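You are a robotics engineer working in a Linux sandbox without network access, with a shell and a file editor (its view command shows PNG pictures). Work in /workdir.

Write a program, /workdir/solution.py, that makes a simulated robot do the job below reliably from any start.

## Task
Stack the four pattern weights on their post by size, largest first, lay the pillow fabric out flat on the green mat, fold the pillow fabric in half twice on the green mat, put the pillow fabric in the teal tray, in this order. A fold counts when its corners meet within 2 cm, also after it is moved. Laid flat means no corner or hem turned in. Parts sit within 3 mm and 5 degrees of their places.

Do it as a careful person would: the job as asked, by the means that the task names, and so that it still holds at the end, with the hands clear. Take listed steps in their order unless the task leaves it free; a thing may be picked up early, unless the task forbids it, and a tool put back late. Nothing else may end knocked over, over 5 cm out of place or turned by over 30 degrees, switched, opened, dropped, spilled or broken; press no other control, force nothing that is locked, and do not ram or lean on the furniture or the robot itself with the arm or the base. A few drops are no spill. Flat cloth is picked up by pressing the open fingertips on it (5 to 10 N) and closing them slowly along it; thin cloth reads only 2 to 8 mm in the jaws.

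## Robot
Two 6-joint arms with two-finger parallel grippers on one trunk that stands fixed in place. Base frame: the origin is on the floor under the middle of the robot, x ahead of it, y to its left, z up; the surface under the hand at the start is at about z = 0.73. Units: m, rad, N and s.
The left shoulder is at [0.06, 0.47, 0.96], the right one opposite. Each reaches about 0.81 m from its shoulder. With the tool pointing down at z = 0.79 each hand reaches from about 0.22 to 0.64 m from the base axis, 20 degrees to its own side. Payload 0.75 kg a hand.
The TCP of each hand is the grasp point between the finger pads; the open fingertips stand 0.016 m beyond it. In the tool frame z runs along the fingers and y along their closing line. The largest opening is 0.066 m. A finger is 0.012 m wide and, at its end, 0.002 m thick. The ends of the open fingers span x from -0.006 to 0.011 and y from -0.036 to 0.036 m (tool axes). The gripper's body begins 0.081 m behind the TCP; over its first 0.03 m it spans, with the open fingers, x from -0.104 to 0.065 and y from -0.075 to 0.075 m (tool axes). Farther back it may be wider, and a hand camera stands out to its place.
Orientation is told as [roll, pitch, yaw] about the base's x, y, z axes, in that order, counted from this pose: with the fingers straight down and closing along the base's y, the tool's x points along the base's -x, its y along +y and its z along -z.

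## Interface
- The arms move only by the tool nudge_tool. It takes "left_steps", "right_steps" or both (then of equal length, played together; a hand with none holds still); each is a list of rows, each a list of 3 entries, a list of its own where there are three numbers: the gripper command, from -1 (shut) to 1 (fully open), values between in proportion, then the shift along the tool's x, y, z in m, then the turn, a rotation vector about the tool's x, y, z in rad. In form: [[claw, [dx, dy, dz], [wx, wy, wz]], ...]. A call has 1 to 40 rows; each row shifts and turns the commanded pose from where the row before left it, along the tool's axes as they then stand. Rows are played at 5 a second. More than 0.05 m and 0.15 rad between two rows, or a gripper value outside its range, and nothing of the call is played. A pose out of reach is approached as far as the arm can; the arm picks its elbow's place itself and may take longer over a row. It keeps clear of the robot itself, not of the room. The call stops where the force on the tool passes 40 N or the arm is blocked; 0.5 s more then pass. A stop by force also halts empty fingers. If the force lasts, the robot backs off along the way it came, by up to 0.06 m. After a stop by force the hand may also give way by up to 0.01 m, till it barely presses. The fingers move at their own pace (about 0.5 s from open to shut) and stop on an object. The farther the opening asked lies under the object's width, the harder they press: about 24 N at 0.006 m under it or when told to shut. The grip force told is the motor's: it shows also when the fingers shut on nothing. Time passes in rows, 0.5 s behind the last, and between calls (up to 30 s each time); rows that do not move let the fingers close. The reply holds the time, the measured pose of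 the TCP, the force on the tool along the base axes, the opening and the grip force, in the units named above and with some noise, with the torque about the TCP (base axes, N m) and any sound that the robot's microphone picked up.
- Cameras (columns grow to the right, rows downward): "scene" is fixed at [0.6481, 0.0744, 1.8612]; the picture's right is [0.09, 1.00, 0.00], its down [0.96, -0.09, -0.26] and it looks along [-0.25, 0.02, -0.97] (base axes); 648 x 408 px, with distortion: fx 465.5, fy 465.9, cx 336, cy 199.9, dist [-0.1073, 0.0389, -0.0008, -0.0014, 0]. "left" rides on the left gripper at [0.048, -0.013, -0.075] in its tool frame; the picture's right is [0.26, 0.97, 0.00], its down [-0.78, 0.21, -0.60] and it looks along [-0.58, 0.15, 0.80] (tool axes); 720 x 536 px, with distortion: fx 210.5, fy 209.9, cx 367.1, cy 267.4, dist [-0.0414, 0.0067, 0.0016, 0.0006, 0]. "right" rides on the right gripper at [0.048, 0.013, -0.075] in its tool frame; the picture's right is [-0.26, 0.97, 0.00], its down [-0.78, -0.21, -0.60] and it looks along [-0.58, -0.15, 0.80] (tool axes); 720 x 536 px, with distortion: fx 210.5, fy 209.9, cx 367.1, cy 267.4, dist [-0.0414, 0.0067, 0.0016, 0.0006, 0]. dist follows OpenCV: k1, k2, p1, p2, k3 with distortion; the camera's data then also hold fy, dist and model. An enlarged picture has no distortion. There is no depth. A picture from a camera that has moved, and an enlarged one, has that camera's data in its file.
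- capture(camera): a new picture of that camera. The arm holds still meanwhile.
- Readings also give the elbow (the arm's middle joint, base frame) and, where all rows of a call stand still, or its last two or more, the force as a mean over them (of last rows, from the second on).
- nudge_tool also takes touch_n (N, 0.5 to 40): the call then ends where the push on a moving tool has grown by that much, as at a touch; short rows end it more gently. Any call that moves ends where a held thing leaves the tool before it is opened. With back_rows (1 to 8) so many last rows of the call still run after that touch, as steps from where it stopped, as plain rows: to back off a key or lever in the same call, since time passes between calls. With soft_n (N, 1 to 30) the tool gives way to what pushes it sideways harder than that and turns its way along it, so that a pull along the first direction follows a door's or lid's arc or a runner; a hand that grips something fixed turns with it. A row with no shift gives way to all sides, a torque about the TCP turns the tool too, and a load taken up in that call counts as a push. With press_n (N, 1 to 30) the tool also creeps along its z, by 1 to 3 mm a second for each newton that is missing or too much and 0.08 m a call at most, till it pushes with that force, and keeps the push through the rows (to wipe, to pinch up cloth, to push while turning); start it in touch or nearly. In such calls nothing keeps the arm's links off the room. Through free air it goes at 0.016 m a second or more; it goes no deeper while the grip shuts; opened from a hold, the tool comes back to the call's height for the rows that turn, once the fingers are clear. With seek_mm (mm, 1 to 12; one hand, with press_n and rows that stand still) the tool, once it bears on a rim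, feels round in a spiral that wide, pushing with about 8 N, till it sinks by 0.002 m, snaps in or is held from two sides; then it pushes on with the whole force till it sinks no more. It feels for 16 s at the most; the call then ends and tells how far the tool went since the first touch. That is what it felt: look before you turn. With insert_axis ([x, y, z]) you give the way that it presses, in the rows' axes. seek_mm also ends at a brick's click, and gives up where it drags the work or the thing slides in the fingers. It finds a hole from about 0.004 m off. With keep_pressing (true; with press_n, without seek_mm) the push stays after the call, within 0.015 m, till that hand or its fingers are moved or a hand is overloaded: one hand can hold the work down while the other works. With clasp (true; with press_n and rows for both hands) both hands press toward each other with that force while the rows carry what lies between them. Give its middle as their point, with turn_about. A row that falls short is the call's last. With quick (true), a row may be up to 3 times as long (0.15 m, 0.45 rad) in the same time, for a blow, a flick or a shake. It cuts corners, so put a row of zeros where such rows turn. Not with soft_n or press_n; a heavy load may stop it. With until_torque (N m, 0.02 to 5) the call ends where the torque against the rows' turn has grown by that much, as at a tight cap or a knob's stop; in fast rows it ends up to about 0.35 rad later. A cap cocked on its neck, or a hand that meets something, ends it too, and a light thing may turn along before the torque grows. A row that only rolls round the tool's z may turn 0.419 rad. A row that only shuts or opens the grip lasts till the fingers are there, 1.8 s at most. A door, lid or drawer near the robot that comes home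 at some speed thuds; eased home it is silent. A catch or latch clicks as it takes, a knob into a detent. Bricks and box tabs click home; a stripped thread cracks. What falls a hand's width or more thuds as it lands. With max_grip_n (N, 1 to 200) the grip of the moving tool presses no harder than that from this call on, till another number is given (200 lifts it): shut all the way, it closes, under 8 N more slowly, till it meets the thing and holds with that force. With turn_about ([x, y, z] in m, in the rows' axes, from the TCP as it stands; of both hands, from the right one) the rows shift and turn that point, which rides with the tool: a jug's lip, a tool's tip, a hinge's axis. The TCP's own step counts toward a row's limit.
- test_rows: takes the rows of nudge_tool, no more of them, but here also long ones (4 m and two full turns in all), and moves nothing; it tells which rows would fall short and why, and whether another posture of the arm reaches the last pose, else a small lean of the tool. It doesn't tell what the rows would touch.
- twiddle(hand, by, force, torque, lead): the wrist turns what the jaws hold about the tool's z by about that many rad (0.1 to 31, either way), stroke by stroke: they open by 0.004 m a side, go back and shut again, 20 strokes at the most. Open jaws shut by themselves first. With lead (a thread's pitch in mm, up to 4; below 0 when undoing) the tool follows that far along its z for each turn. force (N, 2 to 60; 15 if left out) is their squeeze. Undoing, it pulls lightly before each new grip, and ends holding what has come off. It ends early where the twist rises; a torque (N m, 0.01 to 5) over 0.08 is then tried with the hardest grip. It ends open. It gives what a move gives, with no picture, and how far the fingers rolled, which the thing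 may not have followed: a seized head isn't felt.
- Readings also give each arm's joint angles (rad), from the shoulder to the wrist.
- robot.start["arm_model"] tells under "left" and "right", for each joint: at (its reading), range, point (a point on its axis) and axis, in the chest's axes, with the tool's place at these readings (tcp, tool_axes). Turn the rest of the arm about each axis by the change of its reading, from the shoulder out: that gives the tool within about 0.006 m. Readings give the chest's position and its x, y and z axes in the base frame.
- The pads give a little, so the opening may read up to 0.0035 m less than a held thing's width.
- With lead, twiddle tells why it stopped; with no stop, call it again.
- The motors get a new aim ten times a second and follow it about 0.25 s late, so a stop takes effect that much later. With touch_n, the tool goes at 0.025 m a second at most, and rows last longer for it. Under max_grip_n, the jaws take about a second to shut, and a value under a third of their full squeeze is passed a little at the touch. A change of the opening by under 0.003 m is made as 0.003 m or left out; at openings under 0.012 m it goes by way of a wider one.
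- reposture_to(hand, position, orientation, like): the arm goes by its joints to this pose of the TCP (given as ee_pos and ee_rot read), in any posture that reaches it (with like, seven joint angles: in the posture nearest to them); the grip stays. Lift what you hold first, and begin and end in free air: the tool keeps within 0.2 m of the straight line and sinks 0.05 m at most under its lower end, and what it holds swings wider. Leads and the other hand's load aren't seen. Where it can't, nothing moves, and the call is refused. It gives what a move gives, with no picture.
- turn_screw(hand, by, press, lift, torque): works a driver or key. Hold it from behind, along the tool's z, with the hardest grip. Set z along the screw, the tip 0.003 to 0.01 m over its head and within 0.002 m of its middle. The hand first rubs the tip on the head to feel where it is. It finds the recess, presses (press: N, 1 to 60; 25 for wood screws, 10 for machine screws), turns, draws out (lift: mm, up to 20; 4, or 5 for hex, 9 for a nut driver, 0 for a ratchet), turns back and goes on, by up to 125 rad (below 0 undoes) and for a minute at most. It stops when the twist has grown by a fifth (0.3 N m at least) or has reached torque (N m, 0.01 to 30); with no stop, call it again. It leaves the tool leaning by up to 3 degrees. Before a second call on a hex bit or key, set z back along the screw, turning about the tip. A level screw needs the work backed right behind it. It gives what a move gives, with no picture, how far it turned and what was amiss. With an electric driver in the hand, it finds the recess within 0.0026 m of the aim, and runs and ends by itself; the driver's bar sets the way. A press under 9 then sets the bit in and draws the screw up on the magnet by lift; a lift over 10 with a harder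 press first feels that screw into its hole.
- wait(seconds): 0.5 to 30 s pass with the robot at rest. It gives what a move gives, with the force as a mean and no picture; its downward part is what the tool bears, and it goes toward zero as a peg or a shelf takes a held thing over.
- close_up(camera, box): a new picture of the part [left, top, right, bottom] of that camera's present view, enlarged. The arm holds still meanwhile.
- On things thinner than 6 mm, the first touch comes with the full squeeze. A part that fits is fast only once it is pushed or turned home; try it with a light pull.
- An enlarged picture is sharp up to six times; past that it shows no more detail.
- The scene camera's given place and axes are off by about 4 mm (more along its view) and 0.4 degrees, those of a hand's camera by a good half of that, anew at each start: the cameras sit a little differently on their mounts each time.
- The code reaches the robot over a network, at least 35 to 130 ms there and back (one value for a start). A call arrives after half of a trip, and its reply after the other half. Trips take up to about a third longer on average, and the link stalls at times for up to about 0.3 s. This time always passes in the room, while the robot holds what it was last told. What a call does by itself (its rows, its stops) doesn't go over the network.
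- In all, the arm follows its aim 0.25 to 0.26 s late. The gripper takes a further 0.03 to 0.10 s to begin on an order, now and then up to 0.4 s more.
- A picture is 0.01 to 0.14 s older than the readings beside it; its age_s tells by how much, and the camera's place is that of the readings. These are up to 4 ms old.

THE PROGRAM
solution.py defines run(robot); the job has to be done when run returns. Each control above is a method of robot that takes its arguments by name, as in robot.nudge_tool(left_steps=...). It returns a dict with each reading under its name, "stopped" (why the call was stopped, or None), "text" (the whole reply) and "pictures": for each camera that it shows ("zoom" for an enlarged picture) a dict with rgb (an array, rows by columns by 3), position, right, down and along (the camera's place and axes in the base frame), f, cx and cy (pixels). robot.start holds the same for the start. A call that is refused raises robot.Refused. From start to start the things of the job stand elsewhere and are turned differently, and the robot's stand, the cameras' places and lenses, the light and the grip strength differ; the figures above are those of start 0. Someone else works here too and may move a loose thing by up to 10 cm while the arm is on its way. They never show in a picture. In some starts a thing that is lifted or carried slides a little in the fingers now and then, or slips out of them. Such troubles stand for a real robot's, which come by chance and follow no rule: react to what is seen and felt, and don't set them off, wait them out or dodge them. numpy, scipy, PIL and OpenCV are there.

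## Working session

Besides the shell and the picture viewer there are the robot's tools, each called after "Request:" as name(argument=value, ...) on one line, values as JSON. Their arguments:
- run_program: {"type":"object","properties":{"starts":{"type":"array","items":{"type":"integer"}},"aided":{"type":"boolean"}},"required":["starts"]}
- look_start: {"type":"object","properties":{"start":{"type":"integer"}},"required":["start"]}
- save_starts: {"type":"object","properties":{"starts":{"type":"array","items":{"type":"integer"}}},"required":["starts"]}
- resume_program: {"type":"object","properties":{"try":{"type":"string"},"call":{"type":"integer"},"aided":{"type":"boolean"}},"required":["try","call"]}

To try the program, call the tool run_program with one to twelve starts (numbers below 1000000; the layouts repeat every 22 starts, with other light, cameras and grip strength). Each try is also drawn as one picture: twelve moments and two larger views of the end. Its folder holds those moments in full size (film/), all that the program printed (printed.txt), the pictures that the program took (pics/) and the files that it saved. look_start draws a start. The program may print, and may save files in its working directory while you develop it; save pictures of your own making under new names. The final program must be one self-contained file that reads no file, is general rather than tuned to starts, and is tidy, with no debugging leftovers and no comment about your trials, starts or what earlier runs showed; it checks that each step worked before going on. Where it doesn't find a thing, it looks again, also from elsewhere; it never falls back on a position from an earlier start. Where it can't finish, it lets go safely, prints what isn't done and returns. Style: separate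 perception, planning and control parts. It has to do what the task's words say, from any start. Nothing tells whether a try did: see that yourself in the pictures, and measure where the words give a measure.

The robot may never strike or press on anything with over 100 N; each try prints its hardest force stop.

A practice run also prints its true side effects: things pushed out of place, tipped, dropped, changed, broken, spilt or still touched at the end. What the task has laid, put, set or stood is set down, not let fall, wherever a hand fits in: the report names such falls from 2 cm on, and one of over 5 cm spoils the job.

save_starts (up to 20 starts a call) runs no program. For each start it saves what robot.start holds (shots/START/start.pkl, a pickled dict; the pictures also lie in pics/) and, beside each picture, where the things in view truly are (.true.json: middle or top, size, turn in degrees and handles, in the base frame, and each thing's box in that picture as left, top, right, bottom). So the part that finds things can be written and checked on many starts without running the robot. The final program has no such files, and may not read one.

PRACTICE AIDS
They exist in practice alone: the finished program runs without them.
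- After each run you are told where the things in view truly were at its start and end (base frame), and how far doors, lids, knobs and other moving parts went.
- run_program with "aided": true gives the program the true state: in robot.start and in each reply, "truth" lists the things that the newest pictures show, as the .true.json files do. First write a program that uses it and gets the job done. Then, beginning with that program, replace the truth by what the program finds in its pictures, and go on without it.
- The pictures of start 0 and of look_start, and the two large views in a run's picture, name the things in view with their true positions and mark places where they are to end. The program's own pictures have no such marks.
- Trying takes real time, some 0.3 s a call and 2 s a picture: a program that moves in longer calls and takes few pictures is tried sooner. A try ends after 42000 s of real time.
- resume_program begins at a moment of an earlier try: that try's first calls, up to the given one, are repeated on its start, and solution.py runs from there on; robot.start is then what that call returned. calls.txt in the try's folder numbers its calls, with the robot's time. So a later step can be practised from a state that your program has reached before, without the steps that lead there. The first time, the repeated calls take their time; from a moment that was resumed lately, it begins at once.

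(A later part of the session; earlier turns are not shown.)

```bash
cd /workdir; cat src/40_fabric_plan.py
```

```text
# How far inside the rim the fingertips are set down, how wide they open, and the angle from a tip's
# middle line to the pleat that they raise.
Bite = namedtuple("Bite", "margin opening slant")
HEAP_BITE = Bite(0.008, 0.05, 0.0)
# Where a hand has a corner, along and across the corner's middle line, and how it is turned from that line.
Grip = namedtuple("Grip", "offset skew")
HANGING_GRIP = Grip(np.array([0.022, 0.0]), 0.0)
# How much fabric the jaws gather, how hard they press on it, how far they shut, and between which openings
# they then hold a clean pleat: a thinner one lacks a layer, and a thicker one is bunched.
Pleat = namedtuple("Pleat", "width push grip thickness")
CREASE_PLEAT = Pleat(PLEAT_WIDTH, 7.0, 0.001, (0.0013, 0.004))
END_PLEAT = Pleat(0.054, 8.0, FABRIC_GRIP, (0.00215, 0.006))
PACKET_PLEAT = Pleat(0.04, 10.0, FABRIC_GRIP, (0.0028, 0.0065))
# At the strip's end: how far inside its open and its creased side the hands take it,
# and how far they lean away from each other.
END_INSET = {True: 0.014, False: 0.02}
END_LEAN = {"left": 0.3, "right": 0.45}


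def hem_bite(hand, way):
    """The bite that gathers the end of a hem which both hands will hold, and will lay down going ahead (1) or back (-1)."""
    return Bite(0.01, PLEAT_WIDTH, -way * SIDE[hand] * np.pi / 4)


def plan_pinch(arm, table, place, facing, opening, twist, lean=(0, 0)):
    """The pose that sets both fingertips on the fabric about a place, and what it costs."""
    pose, cost = hand_pose(arm, above(place, table.floor_at(place)), facing, table.obstacles, opening, twist,
                           level=True, inside=table.vessels.get(table.vessel_at(place)), lean=lean)
    return raised(pose, 0.001 + 0.004 * abs(pose.axes[2, 0])), cost


def plan_bite(arm, table, tip, bite, swing=0.0):
    """The pose in which to pinch a tip that will then be turned by some angle, and what it costs."""
    edges = heading(bearing(tip.inward) + np.array([-np.pi / 4, np.pi / 4]))
    outward = bearing(arm.outward(tip.place))
    facing = heading(outward + min((wrapped(bearing(tip.inward) + bite.slant + half - outward) for half in (0, np.pi)),
                                   key=lambda twist: max(1.3 * abs(twist), abs(twist + swing))))
    for freedom in (1.5, 0.2):
        place = tip.place + (bite.margin + bite.opening / 2 * np.abs(edges @ leftward(facing))) @ edges
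        pose, cost = plan_pinch(arm, table, place, facing, bite.opening, freedom)
        facing = facing_of(pose)
    return pose, cost


def grip_on(corner, pose):
    return Grip(np.array([corner.inward, leftward(corner.inward)]) @ (pose.point[:2] - corner.place),
                bearing(facing_of(pose)) - bearing(corner.inward))


def plan_release(arm, table, grip, corner):
    """The pose in which a hand has a held corner in a given place."""
    place = corner.place + grip.offset @ [corner.inward, leftward(corner.inward)]
    return plan_pinch(arm, table, place, heading(bearing(corner.inward) + grip.skew), PLEAT_WIDTH, 0.8)[0]


def plan_scoop(arm, table, seen, width):
    """The pose with one fingertip on the mat before the packet's closed end, and the other on its four layers."""
    ahead, way = seen.box.axes.T
    return plan_pinch(arm, table, seen.rim_toward(way) + (0.005 - width / 2) * way, ahead, width, 0.0)[0]


def plan_tray_entry(tray):
    """The poses through which the hand draws the packet over the tray's nearer end wall and onto its floor.

    The fingers end up leaning, so that they clear the far wall and the held end falls outward."""
    ahead = tray.axes[:, 0]
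    return [Pose(above(tray.place((0.004, past - tray.size[1] / 2)), height), turn(lean * np.r_[ahead, 0]) @ hand_axes(ahead))
            for past, height, lean in ((-0.05, 0.09, 0.0), (0.04, 0.1, 0.0), (0.15, 0.09, 0.2), (0.205, 0.03, 0.35), (0.207, 0.013, 0.35))]


def plan_heap_grip(arms, table, seen, tried):
    """The hand and the place on its rim by which to lift a heap of fabric, away from places tried in vain.

    In a vessel the fingers have most room at the middle of a side."""
    tips, vessel = seen.corners() + seen.tips(), table.vessels.get(table.vessel_at(seen.middle))
    if vessel:
        floor = vessel.outline.grown(-0.012)
        tips = [Tip(floor.place(side * floor.size / 2 + aside * leftward(side)), -floor.axes @ side, np.pi + 3 * abs(aside))
                for side, aside in product(heading(np.arange(4) * np.pi / 2), (-0.035, -0.012, 0.012, 0.035))]

    def cost(option):
        hand, tip = option
        return (0.03 * plan_bite(arms[hand], table, tip, HEAP_BITE)[1] + 0.5 * abs(tip.angle - np.pi / 2)
                + 2 * abs(table.mat.local(tip.place)[1]) + 0.8 * tip.place[0]
                + 0.2 * sum(length(tip.place - place) < 0.015 for place in tried))

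    return min(product(HANDS, tips), key=cost)


def crowding(table, spot):
    """By how much the flat fabric on a spot would come too near to what stands around."""
    rim = np.linspace(spot.corners, np.roll(spot.corners, 1, axis=0), 16)
    return max(0.015 - clearance(table.obstacles, above(rim)).min(), 0)


def plan_spot(table):
    """Where the flat fabric is to lie: on the mat, near the robot, and clear of what stands around."""
    mat, tall = table.mat, [thing for thing in table.obstacles if thing.height > 0.02]

    def cost(spot):
        elbow_room = clearance(tall, above(spot.corners))
        return (30 * crowding(table, spot) + 30 * max(0.015 - mat.depth(spot.corners).min(), 0)
                + 30 * np.sum(np.maximum(0.09 - elbow_room, 0) ** 2) + abs(spot.middle[0] - 0.46) + 3 * spot.yaw ** 2
                + 0.5 * abs(mat.local(spot.middle)[1]))

    return min((Rectangle(mat.place((x, y)), FABRIC_SIZE, mat.yaw + yaw) for x, y, yaw in product(
        np.arange(-0.04, 0.041, 0.01), np.arange(-0.05, 0.051, 0.005), np.arange(-0.2, 0.21, 0.04))), key=cost)


def next_corner(arm, table, seen, bite, held, loosed):
    """The corner that shares a long hem with a held one, once the fabric has been trailed away from the robot
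    by that corner and by another point; None if it is hidden. It trails on that point's side."""
    tips = [tip for tip in seen.tips() if tip.angle < 2.1 and tip.place[0] < seen.rim[:, 0].min() + 0.08
            and length(tip.place - held[:2]) > length(tip.place - loosed[:2]) - 0.02
            and plan_bite(arm, table, tip, bite)[1] < 10]
    return min(tips, key=lambda tip: abs(length(above(tip.place) - held) - HEM_SPAN - 0.03), default=None)


def plan_stretch(seen, line):
    """The strokes, by hand, that draw the fabric taut between a right and a left corner."""
    right, left = (seen.corners()[index] for index in line)
    pull = unit(left.place - right.place) * np.clip(seen.shortfall(line) / 2 + 0.004, 0.005, 0.04)
    return {hand: (corner.place + 0.035 * corner.inward, SIDE[hand] * pull) for hand, corner in zip(HANDS, (left, right))}


def plan_stroke(arm, table, place, shift):
    """The pose in which shut fingertips begin a stroke, and what it costs."""
    floor, inside = table.floor_at(place), table.vessels.get(table.vessel_at(place))
    pose, cost = max((hand_pose(arm, above(end, floor), None, table.obstacles, STROKING_JAWS, 1.5, inside=inside)
                      for end in (place, place + shift)), key=lambda option: option[1])
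    return Pose(above(place, floor + 0.002), pose.axes), cost


def plan_rub(arms, table, seen, index):
    """How to roll a turned-in corner open: the hand that rubs outward over it, its shift, and where both hands
    begin, as the other one holds the fabric down; None if they cannot get there."""
    hand, corner, outward = HANDS[index < 2], seen.corners()[index].place, seen.box.diagonals[index]
    plans = {OTHER[hand]: plan_stroke(arms[OTHER[hand]], table, corner - 0.28 * outward, np.zeros(2)),
             hand: plan_stroke(arms[hand], table, corner - 0.035 * outward, 0.065 * outward)}
    if max(cost for _, cost in plans.values()) < 10:
        return hand, 0.065 * outward, {side: pose for side, (pose, _) in plans.items()}
    return None


def plan_crease_grips(arms, table, seen):
    """The poses that pinch the flat fabric near the middles of its short hems."""
    middles = np.array([corner.place for corner in seen.corners()])[np.array([(2, 3), (0, 1)])].mean(1)
    grips = {}
    for hand, middle in zip(HANDS, middles):
        inward = SIDE[hand] * unit(middles[1] - middles[0])
        end = next(place for place in middle + np.arange(-0.03, 0.2, 0.001)[:, None] * inward if seen.depth(place) > 0)
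        grips[hand], cost = plan_pinch(arms[hand], table, end + 0.03 * inward, inward, CREASE_PLEAT.width, 0.0)
        log('cost', cost, grips[hand].point, grips[hand].axes[:, 2])  #dev
        if cost > 10:
            raise Mishap("the crease is out of reach")
    return grips


def plan_trail(grips, ahead):
    """The poses through which two hands lift the fabric by its crease, and trail it down toward the robot:
    so far that both halves are drawn straight."""
    middle = (grips["left"].point + grips["right"].point) / 2
    stations = [(0.0, 0.17), (0.135, 0.17), (0.12, 0.143), (0.05, 0.123), (0.0, 0.08), (-0.05, 0.02), (-0.12, 0.008)]
    paths = {hand: [] for hand in HANDS}
    for (way, height), (hand, grip) in product(stations, grips.items()):
        place = middle[:2] + way * ahead
        tilt = turn(-np.clip(3 * (place[0] - 0.47), 0, 0.7) * np.r_[leftward(ahead), 0])
        paths[hand].append(Pose(above(place, height) + grip.point - middle, tilt @ grip.axes))
    return {hand: path[:2] for hand, path in paths.items()}, {hand: path[2:] for hand, path in paths.items()}


def turning_stages(table, lying, goal):
    """The places through which folded fabric is slid and turned to a goal, giving way sideways to what stands around."""
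    stages = []
    for share in np.linspace(0, 1, 12):
        stage = Rectangle((1 - share) * lying.middle + share * goal.middle, lying.size, (1 - share) * lying.yaw + share * goal.yaw)
        room = min(share, 1 - share) * 0.2
        stages.append(min((stage._replace(middle=stage.middle + [0, aside]) for aside in np.linspace(-room, room, 21)),
                          key=lambda option: 30 * crowding(table, option) + length(option.middle - stage.middle)))
    return stages


def plan_strip_turn(arms, table, lying, side):
    """The poses through which shut fingertips turn the strip, till the end that lay on one side points at the robot."""
    goal = Rectangle(np.array([0.492, 0.005 + table.mat.middle[1] / 4]), None, SIDE[side] * 1.59)
    paths = {hand: [] for hand in HANDS}
    for stage, hand in product(turning_stages(table, lying, goal), HANDS):
        place = stage.place((0.0, SIDE[hand] * (0.13 if hand == side else 0.095)))
        facing = heading(stage.yaw - goal.yaw / 2 - 0.75 * SIDE[hand])
        pose, _ = hand_pose(arms[hand], above(place, 0.002), facing, table.obstacles, STROKING_JAWS, lean=0.3 * arms[hand].outward(place))
        paths[hand].append(raised(pose, 0.005 * length(pose.axes[2, :2])))
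    return paths


def plan_end_grips(seen, side):
    """The poses with one fingertip on the mat before the strip's near end and the other on both its layers,
    and the way along the strip. Its open side is given."""
    corners = seen.hem(-1)
    across = unit(corners["left"].place - corners["right"].place)
    ahead, grips = -leftward(across), {}
    for hand, corner in corners.items():
        inward = -SIDE[hand] * across
        place = corner.place + END_INSET[hand == side] * inward
        edge = (seen.nearest(place + 0.004 * inward - 0.005 * ahead) - place) @ ahead
        grips[hand] = Pose(above(place + (edge + END_PLEAT.width / 2 - 0.006) * ahead, 0.0045),
                           turn(-0.05 * np.r_[across, 0]) @ hand_axes(across, END_LEAN[hand], inward))
    return grips, ahead


def plan_end_carry(arms, table, grips, middle, ahead, stations):
    """The poses through which both hands carry the strip's end. A station tells how far the end goes ahead of
    a place, how high it is, and how far the fingers point back, so that the end will fall forward."""
    across, half = leftward(ahead), 0.505 * length(grips["left"].point - grips["right"].point)
    paths = {hand: [] for hand in HANDS}
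    for (way, height, tilt), hand in product(stations, HANDS):
        point = above(middle + way * ahead + SIDE[hand] * half * across, height)
        options = [Pose(point, turn(back * np.r_[across, 0]) @ hand_axes(across, END_LEAN[hand] + more, -SIDE[hand] * across))
                   for back in np.arange(tilt, -0.31, -0.05) for more in (0.0, 0.07, 0.14)]
        paths[hand].append(next((pose for pose in options if arms[hand].overreach(*pose) < -0.004), options[-1]))
    return paths


def plan_end_place(lower, grips, side):
    """From the strip's far half: its loose corner, the middle of the place where its other end belongs, and the way along it."""
    corners = {hand: lower.tip_toward(np.array([1.0, SIDE[hand]])).place for hand in HANDS}
    across = unit(corners["left"] - corners["right"])
    half = 0.495 * length(grips["left"].point - grips["right"].point)
    return corners[side], corners[side] - SIDE[side] * (END_INSET[True] + half) * across, -leftward(across)


def over_corner(corner, inward, height):
    """An upright hand at some way inside a packet's loose corner, with its jaws closing along the long hems."""
    return Pose(above(corner.place + inward @ corner.axes, height), hand_axes(-leftward(corner.axes[0])))


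def plan_end_press(corner):
    """The way by which shut fingertips come down from behind on the packet's open end, near its loose corner."""
    return [over_corner(corner, (back, 0.008), height) for back, height in ((0.05, 0.04), (0.045, 0.02), (0.016, 0.016), (0.016, 0.005))]


def plan_tug(packet, corner):
    """The poses that pin the packet's inner layer, where it stands out at the closed end, and that bear on the uppermost one."""
    along, inward = corner.axes
    places = {"left": packet.tip_toward(0.6 * along - inward).place + [-0.014, 0.008] @ corner.axes,
              "right": corner.place + [0.07, 0.016] @ corner.axes}
    return {hand: Pose(above(place, 0.003), hand_axes(-leftward(along), 0.33, -SIDE[hand] * along)) for hand, place in places.items()}


def plan_corner_looks(corner):
    """Two poses from which a hand's camera looks down on a loose corner, past the walls of a tray."""
    return [shifted(over_corner(corner, (back, 0.025), 0.1), -0.05 * leftward(corner.axes[0])) for back in (0.02, 0.11)]


def plan_packet_turn(arm, table, lying):
    """The poses through which the left hand's open fingertips turn the packet, till it lies before the tray
    with its closed end toward that."""
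    tray, mat = table.vessels["teal tray"].outline, table.mat
    place = mat.place(np.clip(mat.local(tray.place((0.0, -0.34))), (-0.115, -0.13), (0.05, 0.13)))
    return [plan_pinch(arm, table, stage.middle, heading(stage.yaw - 0.2), FULL_OPENING, 0.0)[0]
            for stage in turning_stages(table, lying, Rectangle(place, None, tray.yaw - np.pi / 2))]


def held_across(spot, ahead, span, height):
    """Both hands' points when they hold an edge across a spot, some way ahead of its middle."""
    return {hand: above(spot.place((ahead, SIDE[hand] * span / 2)), height) for hand in HANDS}


def landing(drop, height):
    """For fabric that hangs down by a drop: how far short of its place and how high the held edge
    goes on the way down, so that the rest trails out behind it."""
    return [(drop + 0.05, drop + 0.04), (drop + 0.05, drop + 0.015), (0.78 * drop, 0.78 * drop),
            (0.03, 0.02 + height), (0.0, height)]


def plan_carry(arms, table, facings, stations):
    """Each holding hand's poses through stations, which tell the fingertips' points by hand.

    Two hands that hold the fabric up lean away from each other, so that they keep clear of it."""
    paths = {hand: [] for hand in stations[0]}
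    for station in stations:
        middle = np.mean(list(station.values()), axis=0)
        for hand, point in station.items():
            lean = unit((middle - point)[:2]) * max(point[2] - TABLE_Z, 1.2 - 7 * length((middle - point)[:2]))
            outward = bearing(arms[hand].outward(point))
            facing = heading(outward + np.clip(wrapped(bearing(facings[hand]) - outward), -2.4, 2.4))
            paths[hand].append(hand_pose(arms[hand], point, facing, table.obstacles, 0.03, 0.3, lean=lean,
                                         inside=table.vessels.get(table.vessel_at(point)))[0])
    return paths
```

```bash
cd /workdir; cat src/00_head.py src/55_hands.py src/50_rig.py
```

```text
"""Stack the pattern weights on their post, then spread, fold and put away the pillow fabric.

Parts, in order: geometry, perception (pictures to places), planning (places to
hand poses), control (hand poses to robot calls) and the job that ties them up.

All places are told in the base frame as pinned to the cutting mat: its inch grid
is the target against which the scene camera and both arms are calibrated.
"""
import re
from collections import namedtuple
from itertools import product

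import cv2
import numpy as np
from scipy import ndimage
from scipy.interpolate import interp1d
from scipy.optimize import least_squares, minimize
from scipy.spatial.transform import Rotation

STEPS = ("stack the weights on their post", "lay the fabric out flat", "fold it in half twice", "put it in the teal tray")
FABRIC_ROUNDS = 14
HANDS = ("left", "right")
OTHER = {"left": "right", "right": "left"}
SIDE = {"left": 1.0, "right": -1.0}
TABLE_Z = 0.73
GRID_PITCH = 0.0254
MAT_SIZE = np.array([0.42, 0.52])
MAT_WARMTH = -0.22  # the logarithm of its red over its blue, in white light
FULL_OPENING = 0.066
FINGERTIP = np.array([0.003, 0.0, 0.0155])  # from the TCP, in tool axes
FABRIC_SIZE = np.array([0.31, 0.435])
STRIP_SIZE = FABRIC_SIZE * [0.5, 1]  # folded once
PACKET_SIZE = FABRIC_SIZE / 2  # folded twice
CORNERS_MEET = 0.0185  # the 2 cm that a fold may be off, less what measuring it may miss
LOWEST_LAYER_SHORT = 0.01  # how far the first fold leaves the lower layer behind the upper one, at one end
WEIGHT_DIAMETERS = (0.058, 0.050, 0.042, 0.034)
WEIGHT_THICKNESS = 0.014
WEIGHT_HOLE = 0.011
WEIGHT_UNDER_TIPS = 0.0025  # how far a held weight stands out below the fingertips
POST_BASE_DIAMETER = 0.09
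POST_BASE_HEIGHT = 0.012
POST_HEIGHT = 0.084
TRAVEL_HEIGHT = 0.125
PINCH_PUSH = 4.5
FABRIC_GRIP = 0.002  # the opening that holds the fabric without creasing it for good
AIR_GRIP = 0.0008  # the opening that holds a single corner
STROKING_JAWS = 0.006
PLEAT_WIDTH = 0.048  # how much of a hem a pinch gathers
HEM_SPAN = 0.35  # between two hands that hold a long hem taut by its gathered ends
TOOL_DOWN = np.diag([-1.0, 1.0, -1.0])
UP = np.array([0.0, 0.0, 1.0])


class StepFailed(Exception):
    """A step of the job cannot be completed."""


class Mishap(StepFailed):
    """The fabric has not gone as meant, and has to be taken up afresh."""


# ======================================================================== geometry

Pose = namedtuple("Pose", "point axes")


def turn(vector):
    """Rotation matrix of a rotation vector."""
    return cv2.Rodrigues(np.asarray(vector, float))[0]


def turn_vector(matrix):
    return Rotation.from_matrix(matrix).as_rotvec()


def length(vectors):
    return np.linalg.norm(vectors, axis=-1)


def unit(vectors):
    return np.asarray(vectors) / np.maximum(length(vectors), 1e-9)[..., None]


def bearing(vector):
    return float(np.arctan2(vector[1], vector[0]))


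def wrapped(angle):
    return (angle + np.pi) % (2 * np.pi) - np.pi


def heading(angle):
    return np.stack([np.cos(angle), np.sin(angle)], -1)


def leftward(vector):
    """A plane vector turned by a quarter turn."""
    return np.array([-vector[1], vector[0]])


def above(places, height=0.0):
    """Points at a height over the table."""
    places = np.asarray(places, float)[..., :2]
    return np.concatenate([places, np.full_like(places[..., :1], TABLE_Z + height)], -1)


def blend(first, second, share):
    swing = turn_vector(first.axes.T @ second.axes)
    return Pose(first.point + share * (second.point - first.point), first.axes @ turn(share * swing))


class Rectangle(namedtuple("Rectangle", "middle size yaw")):
    """A rectangle on the table; its first axis is the one nearer to the base's x."""

    @classmethod
    def around(cls, places):
        middle, size, degrees = cv2.minAreaRect(np.float32(places[:, :2] * 1000))
        quarters = round(degrees / 90)
        size = size[::-1] if quarters % 2 else size
        return cls(np.array(middle) / 1000, np.array(size) / 1000, np.radians(degrees - 90 * quarters))

    @property
    def axes(self):
        return np.array([heading(self.yaw), leftward(heading(self.yaw))]).T

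    @property
    def corners(self):
        return self.place(np.array([[-1, -1], [1, -1], [1, 1], [-1, 1]]) * self.size / 2)

    @property
    def diagonals(self):
        """The directions in which the corners point."""
        return heading(self.yaw + np.pi / 4 * np.array([-3, -1, 1, 3]))

    def grown(self, margin):
        return self._replace(size=self.size + 2 * margin)

    def place(self, local):
        return self.middle + np.asarray(local) @ self.axes.T

    def local(self, places):
        return (np.asarray(places)[..., :2] - self.middle) @ self.axes

    def depth(self, places):
        """How far places lie inside the outline; negative outside."""
        return (self.size / 2 - np.abs(self.local(places))).min(-1)


WORK_AREA = Rectangle(np.array([0.5, 0.0]), np.array([0.66, 1.3]), 0.0)


def travel(rig, poses, opening=None, rest=0):
    """Go over everything on the table to above the given poses."""
    paths = {}
    for hand, pose in poses.items():
        paths[hand] = [end if end.point[2] > TABLE_Z + TRAVEL_HEIGHT else Pose(above(end.point, TRAVEL_HEIGHT), end.axes)
                       for end in (rig.goal(hand), pose)]
    return rig.move(paths, speed=0.23, jaws=None if opening is None else dict.fromkeys(poses, opening), rest=rest)


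def lead(rig, paths, **options):
    """Move hands that have the fabric; a stop on the way is a mishap."""
    if not rig.move(paths, **options):
        raise Mishap("a hand was stopped on its way")


def carry(rig, table, facings, stations, speed=0.2, rest=0):
    """Lead the hands that hold the fabric through stations."""
    lead(rig, plan_carry(rig.arms, table, facings, stations), speed=speed, rest=rest)


def press_down(rig, poses, push=PINCH_PUSH):
    """Set the fingertips of one or both hands down with a push; False if they are stopped on the way."""
    if max(rig.goal(hand).point[2] - pose.point[2] for hand, pose in poses.items()) > 0.025:
        rig.move({hand: raised(pose, 0.012) for hand, pose in poses.items()})
    touches = {hand: shifted(pose, rig.miss(hand)[:2]) for hand, pose in poses.items()}
    for again in range(4):
        aims = {hand: [touch, rig.arms[hand].pressing(touch, rig.aim[hand], push)][bool(again):] for hand, touch in touches.items()}
        if not rig.move(aims, speed=0.06):
            return False
        where(rig, *aims)  #dev
        errors = {hand: rig.tip(hand).point[2] - touch.point[2] for hand, touch in touches.items()}
        touches = {hand: raised(touches[hand], error) for hand, error in errors.items() if abs(error) > 0.0015}
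        if not touches:
            break
    return True


def sweep(rig, ends, opening):
    """Draw fingertips that bear on the fabric along the table to their ends."""
    for _ in range(2):
        rig.move({hand: shifted(rig.goal(hand), end - rig.tip(hand).point[:2]) for hand, end in ends.items()},
                 speed=0.04, jaws=dict.fromkeys(ends, opening))
        where(rig)  #dev
    [rig.hand_view(h) for h in ends if KEEP.get('peek')]  #dev


def close_along(rig, hands, shift, opening):
    """Open or shut the jaws slowly, while the hands go along the table by some shift."""
    rig.move({hand: [shifted(rig.goal(hand), share * shift) for share in np.linspace(0, 1, 9)[1:]] for hand in hands},
             jaws=dict.fromkeys(hands, opening))


def lift_off(rig, hands):
    rig.move({hand: Pose(rig.tip(hand).point + 0.07 * UP, rig.goal(hand).axes) for hand in hands}, speed=0.15)


def gather(rig, hand, pose):
    """Take hold of the uppermost fold of a heap: a bunch of folds would tangle in the jaws."""
    for height in np.arange(0.031, 0.0, -0.008):
        rig.set_jaws({hand: HEAP_BITE.opening})
        rig.move({hand: raised(pose, height)}, speed=0.12)
        where(rig, hand); rig.hand_view(hand)  #dev
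        rig.set_jaws({hand: AIR_GRIP}, rows=4)
        log('PINCHED', hand, rig.opening(hand))  #dev
        if rig.opening(hand) > 0.005:
            let_go(rig, [hand], 0.02)
            raise Mishap("the jaws have caught more than a fold")
        if rig.opening(hand) > 0.0015:
            break
    rig.move({hand: raised(pose, height + 0.03)}, speed=0.1)
    rig.hand_view(hand)  #dev


def pinch(rig, hand, pose):
    """Gather a pleat of the uppermost layer between the fingertips; tells where they were set down."""
    press_down(rig, {hand: pose})
    grip = rig.tip(hand)
    rig.set_jaws({hand: FABRIC_GRIP})
    rig.move({hand: raised(pose, 0.035)}, speed=0.1)
    log('PINCHED', hand, rig.opening(hand)); rig.hand_view(hand)  #dev
    return grip


def let_go(rig, hands, opening):
    """Open the jaws and draw the fingers straight up."""
    rig.set_jaws(dict.fromkeys(hands, opening))
    lift_off(rig, hands)


def unpinch(rig, table, grips, corners):
    """Set the held corners of a hem down in their places.

    The hands come down toward each other, so that the loose ends trail out behind them and are not
    turned under. The opening fingers then draw the pleats out flat."""
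    across = unit(corners["left"].place - corners["right"].place)
    ends = {hand: plan_release(rig.arms[hand], table, grips[hand], corners[hand]) for hand in HANDS}
    rig.move({hand: raised(shifted(end, -0.008 * SIDE[hand] * across), 0.02) for hand, end in ends.items()}, speed=0.12)
    pleats = {hand: end for hand, end in ends.items() if grips[hand] is not HANGING_GRIP}
    press_down(rig, {hand: shifted(end, -0.034 * SIDE[hand] * across) for hand, end in pleats.items()})
    for hand, end in pleats.items():
        sweep(rig, {hand: end.point[:2] + 0.003 * SIDE[hand] * across}, PLEAT_WIDTH)
    lift_off(rig, pleats)
    for hand in set(ends) - set(pleats):
        rig.move({hand: raised(ends[hand], 0.004)}, speed=0.1)
        let_go(rig, [hand], FULL_OPENING)


def unscoop(rig, hands, outward, opening):
    """Let go of a crease by drawing the outer fingers away, so that it falls outward."""
    poses = {hand: rig.goal(hand) for hand in hands}
    rig.move({hand: Pose(point + np.copysign(opening / 2, axes[:2, 1] @ outward) * axes[:, 1], axes)
              for hand, (point, axes) in poses.items()}, 0.04, dict.fromkeys(hands, opening))
    lift_off(rig, hands)


def swivel(rig, paths, opening):
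    """Turn folded fabric on the mat under the fingertips."""
    starts = {hand: path[0] for hand, path in paths.items()}
    if not (travel(rig, starts, opening) and press_down(rig, starts, 7.5)):
        raise Mishap("a hand was stopped on its way")
    rig.move({hand: [Pose(pose.point + rig.goal(hand).point - path[0].point, pose.axes) for pose in path[1:]]
              for hand, path in paths.items()}, speed=0.06)
    where(rig)  #dev
    lift_off(rig, paths)
    rig.move({hand: shifted(rig.goal(hand), -0.08 * rig.arms[hand].outward(path[-1].point)) for hand, path in paths.items()})


def rub(rig, hand, shift, starts, push=1.5):
    """Hold the fabric down with one hand, and let the other one's fingertips slide lightly over it."""
    if travel(rig, starts, STROKING_JAWS):
        press_down(rig, {OTHER[hand]: starts[OTHER[hand]]}, 11.0)
        press_down(rig, {hand: starts[hand]}, push)
        rig.move({hand: shifted(rig.goal(hand), shift)}, speed=0.04)
        lift_off(rig, HANDS)


def stroke(rig, table, strokes, push=PINCH_PUSH):
    """Shift the fabric under the fingertips of one or both hands; a stroke tells a place and a shift."""
    plans = {hand: plan_stroke(rig.arms[hand], table, *path) for hand, path in strokes.items()}
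    poses = {hand: pose for hand, (pose, _) in plans.items()}
    if max(cost for _, cost in plans.values()) < 10 and travel(rig, poses, STROKING_JAWS):
        press_down(rig, poses, push)
        sweep(rig, {hand: rig.tip(hand).point[:2] + shift for hand, (_, shift) in strokes.items()}, STROKING_JAWS)
        lift_off(rig, strokes)


# ========================================================================= control

class Rig:
    """The robot, moved by true fingertip poses and seen through calibrated cameras."""

    ROWS_A_SECOND = 5
    ROWS_A_CALL = 40
    # Friction leaves each joint about this far behind its command (rad), and weight this far beyond.
    LAG = np.array([0.003, 0.010, 0.008, 0.002, 0.003, 0.004])
    DROOP = np.array([0.0, 0.010, 0.008, 0.0, 0.0, 0.0])

    def __init__(self, robot):
        self.robot = robot
        self.reading = start = robot.start
        chest = Pose(np.array(start["chest position"]), np.array(start["chest axes"]).T)
        self.arms = {hand: ArmModel(start["arm_model"][hand], chest) for hand in HANDS}
        self.gains = {name: colour_gains(View(start["pictures"][name])) for name in ("scene", *HANDS)}
        self.cameras = {name: View(start["pictures"][name], gains) for name, gains in self.gains.items()}
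        self.scene = self.cameras["scene"]
        self.command = {hand: self.read_pose(hand) for hand in HANDS}
        self.aim = {hand: self.angles(hand) for hand in HANDS}
        self.lead = {hand: np.zeros(6) for hand in HANDS}
        self.jaws = {hand: FULL_OPENING for hand in HANDS}
        self.adrift = set(HANDS)
        for hand, arm in self.arms.items():
            tool, camera = self.read_pose(hand), self.cameras[hand].pose
            arm.mount = Pose((camera.point - tool.point) @ tool.axes - FINGERTIP, tool.axes.T @ camera.axes)

    # ---- readings

    def read_pose(self, hand):
        axes = Rotation.from_euler("xyz", self.reading[hand + "_ee_rot"]).as_matrix() @ TOOL_DOWN
        return Pose(np.array(self.reading[hand + "_ee_pos"]), axes)

    def angles(self, hand):
        """The joint angles, refined by the pose reading, which has more digits."""
        arm = self.arms[hand]
        told = np.array(self.reading[hand + "_joint angles"])[arm.JOINTS]
        refined, miss = arm.solve(self.read_pose(hand), told, arm.read_pose, ease=0.0, bent=False)
        return refined if miss < 3e-4 else told

    def tip(self, hand):
        return self.arms[hand].tip_pose(self.angles(hand))

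    def goal(self, hand):
        """The fingertip pose last asked for."""
        return self.arms[hand].tip_pose(self.aim[hand])

    def miss(self, hand):
        return np.clip(self.goal(hand).point - self.tip(hand).point, -0.006, 0.006)

    def opening(self, hand):
        return self.reading[hand + "_opening"]

    def holds(self, hand):
        return self.jaws[hand] < self.opening(hand) - 0.0012

    def push(self, hand):
        """How hard the hand bears down."""
        return self.reading[hand + "_wrist_force"][2]

    # ---- cameras

    def view(self, camera, around):
        """A camera's whole picture, or an enlarged one of the part around some points."""
        if around is None:
            picture = self.robot.capture(camera=camera)["pictures"][camera]
        else:
            picture = self.robot.close_up(camera=camera, box=self.cameras[camera].box_around(around))["pictures"]["zoom"]
        view = View(picture, self.gains[camera])
        view.pose = self.cameras[camera].pose
        return view

    def hand_view(self, hand, around=None):
        self.cameras[hand].pose = self.arms[hand].camera_pose(self.angles(hand))
        return self.view(hand, around)

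    def scene_view(self, around=None):
        return self.view("scene", around)

    # ---- motion

    def move(self, paths, speed=0.2, jaws=None, rest=0, **options):
        """Lead the fingertips of one or both hands through poses, in step; False if stopped on the way."""
        arms = [self.arms[hand] for hand in paths]
        rows = [np.array([self.aim[hand] for hand in paths])]
        for goals in zip(*([path] if isinstance(path, Pose) else path for path in paths.values())):
            rows.extend(plan_leg(arms, rows[-1], goals, speed / self.ROWS_A_SECOND))
        return self.follow(dict(zip(paths, np.swapaxes(rows[1:] + rows[-1:] * rest, 0, 1))), jaws, **options)

    def steer(self, hand, pose, speed=0.06):
        """Move to a pose, aiming past it by as much as the hand has missed its last goal."""
        return self.move({hand: Pose(pose.point + self.miss(hand), pose.axes)}, speed)

    def set_jaws(self, jaws, rows=1, rest=0, **options):
        """Open or shut the jaws, evenly over some rows, with the arms still."""
        return self.play({hand: [self.command[hand]] * (rows + rest) for hand in jaws}, jaws, rows, **options)

    def follow(self, tracks, jaws=None, **options):
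        """Play joint tracks, commanding each joint ahead of its aim by what friction holds it back."""
        for hand in sorted(self.adrift.intersection(tracks)):
            if self.goal(hand).point[2] > TABLE_Z + 0.025:
                self.anchor(hand, self.aim[hand])
        commands = {hand: [] for hand in tracks}
        for hand, track in tracks.items():
            for angles in track:
                self.lead[hand] = np.clip(self.lead[hand] + 3 * (angles - self.aim[hand]), -self.LAG, self.LAG)
                self.aim[hand] = angles
                commands[hand].append(self.arms[hand].read_pose(angles + self.lead[hand] - self.DROOP))
        return self.play(commands, jaws or {}, **options)

    def swing(self, hand, pose):
        """Go to a pose in free air by the joints: rows cannot lead the wrist through its straight posture."""
        if not self.anchor(hand, self.arms[hand].solve(pose, self.aim[hand] * [1, 1, 1, 0, 1, 0], bent=False)[0]):
            raise Mishap("an arm cannot take its posture")

    def anchor(self, hand, angles):
        """Set an arm's command outright. Rows are relative to it, and it is unknown at first and after a stop."""
        pose = self.arms[hand].read_pose(angles - self.DROOP)
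        orientation = Rotation.from_matrix(pose.axes @ TOOL_DOWN).as_euler("xyz")
        try:
            self.reading = self.robot.reposture_to(hand=hand, position=pose.point.tolist(),
                                                   orientation=orientation.tolist(),
                                                   like=np.insert(angles, 2, 0.0).tolist())
        except self.robot.Refused:
            log('NOTE REFUSED', traceback.format_exc()[-200:].strip().splitlines()[-1])  #dev
            return False
        self.command[hand], self.aim[hand] = pose, angles
        self.adrift.discard(hand)
        return True

    def play(self, commands, jaws, jaw_rows=None, **options):
        """Go through commanded TCP poses; False if stopped by force or by the end of the reach.

        Soft things that settle in the jaws also end a call, so the rest is then played on."""
        total = len(next(iter(commands.values())))
        widths = {hand: np.interp(np.arange(total) + 1, [0, jaw_rows or total],
                                  [self.jaws[hand], jaws.get(hand, self.jaws[hand])]) for hand in commands}
        self.jaws.update(jaws)
        done = 0
        while done < total:
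            rows, origins = self.rows_for(commands, widths, done)
            self.reading = self.robot.nudge_tool(**rows, **options)
            if not self.reading["stopped"] and "out of reach" not in self.reading["text"]:
                done = origins[-1] + 1
                continue
            log('STOP', self.reading["stopped"])  #dev
            self.adrift.update(HANDS)
            settled = re.search(r"row (\d+).*left the tool", self.reading["text"])
            for hand in commands if settled else HANDS:
                self.command[hand] = self.arms[hand].read_pose(self.angles(hand) - self.DROOP)
            if not settled:
                for hand in HANDS:
                    self.aim[hand], self.lead[hand] = self.angles(hand), np.zeros(6)
                return False
            done = origins[min(int(settled[1]), len(origins)) - 1]
        return True

    def rows_for(self, commands, widths, first):
        """The rows of one call, from a given pose on, and the pose that each row leads toward."""
        rows, origins = {hand + "_steps": [] for hand in commands}, []
        for index in range(first, len(next(iter(commands.values())))):
            legs = {hand: (self.command[hand], poses[index]) for hand, poses in commands.items()}
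            parts = 1 + int(max(max(length(end.point - begin.point) / 0.0495,
                                    length(turn_vector(begin.axes.T @ end.axes)) / 0.149)
                                for begin, end in legs.values()))
            if len(origins) + parts > self.ROWS_A_CALL:
                break
            origins += [index] * parts
            for (hand, leg), part in product(legs.items(), range(1, parts + 1)):
                last, pose = self.command[hand], blend(*leg, part / parts)
                rows[hand + "_steps"].append([float(np.clip(2 * widths[hand][index] / FULL_OPENING - 1, -1, 1)),
                                              ((pose.point - last.point) @ last.axes).round(7).tolist(),
                                              turn_vector(last.axes.T @ pose.axes).round(7).tolist()])
                self.command[hand] = pose
        return rows, origins
```

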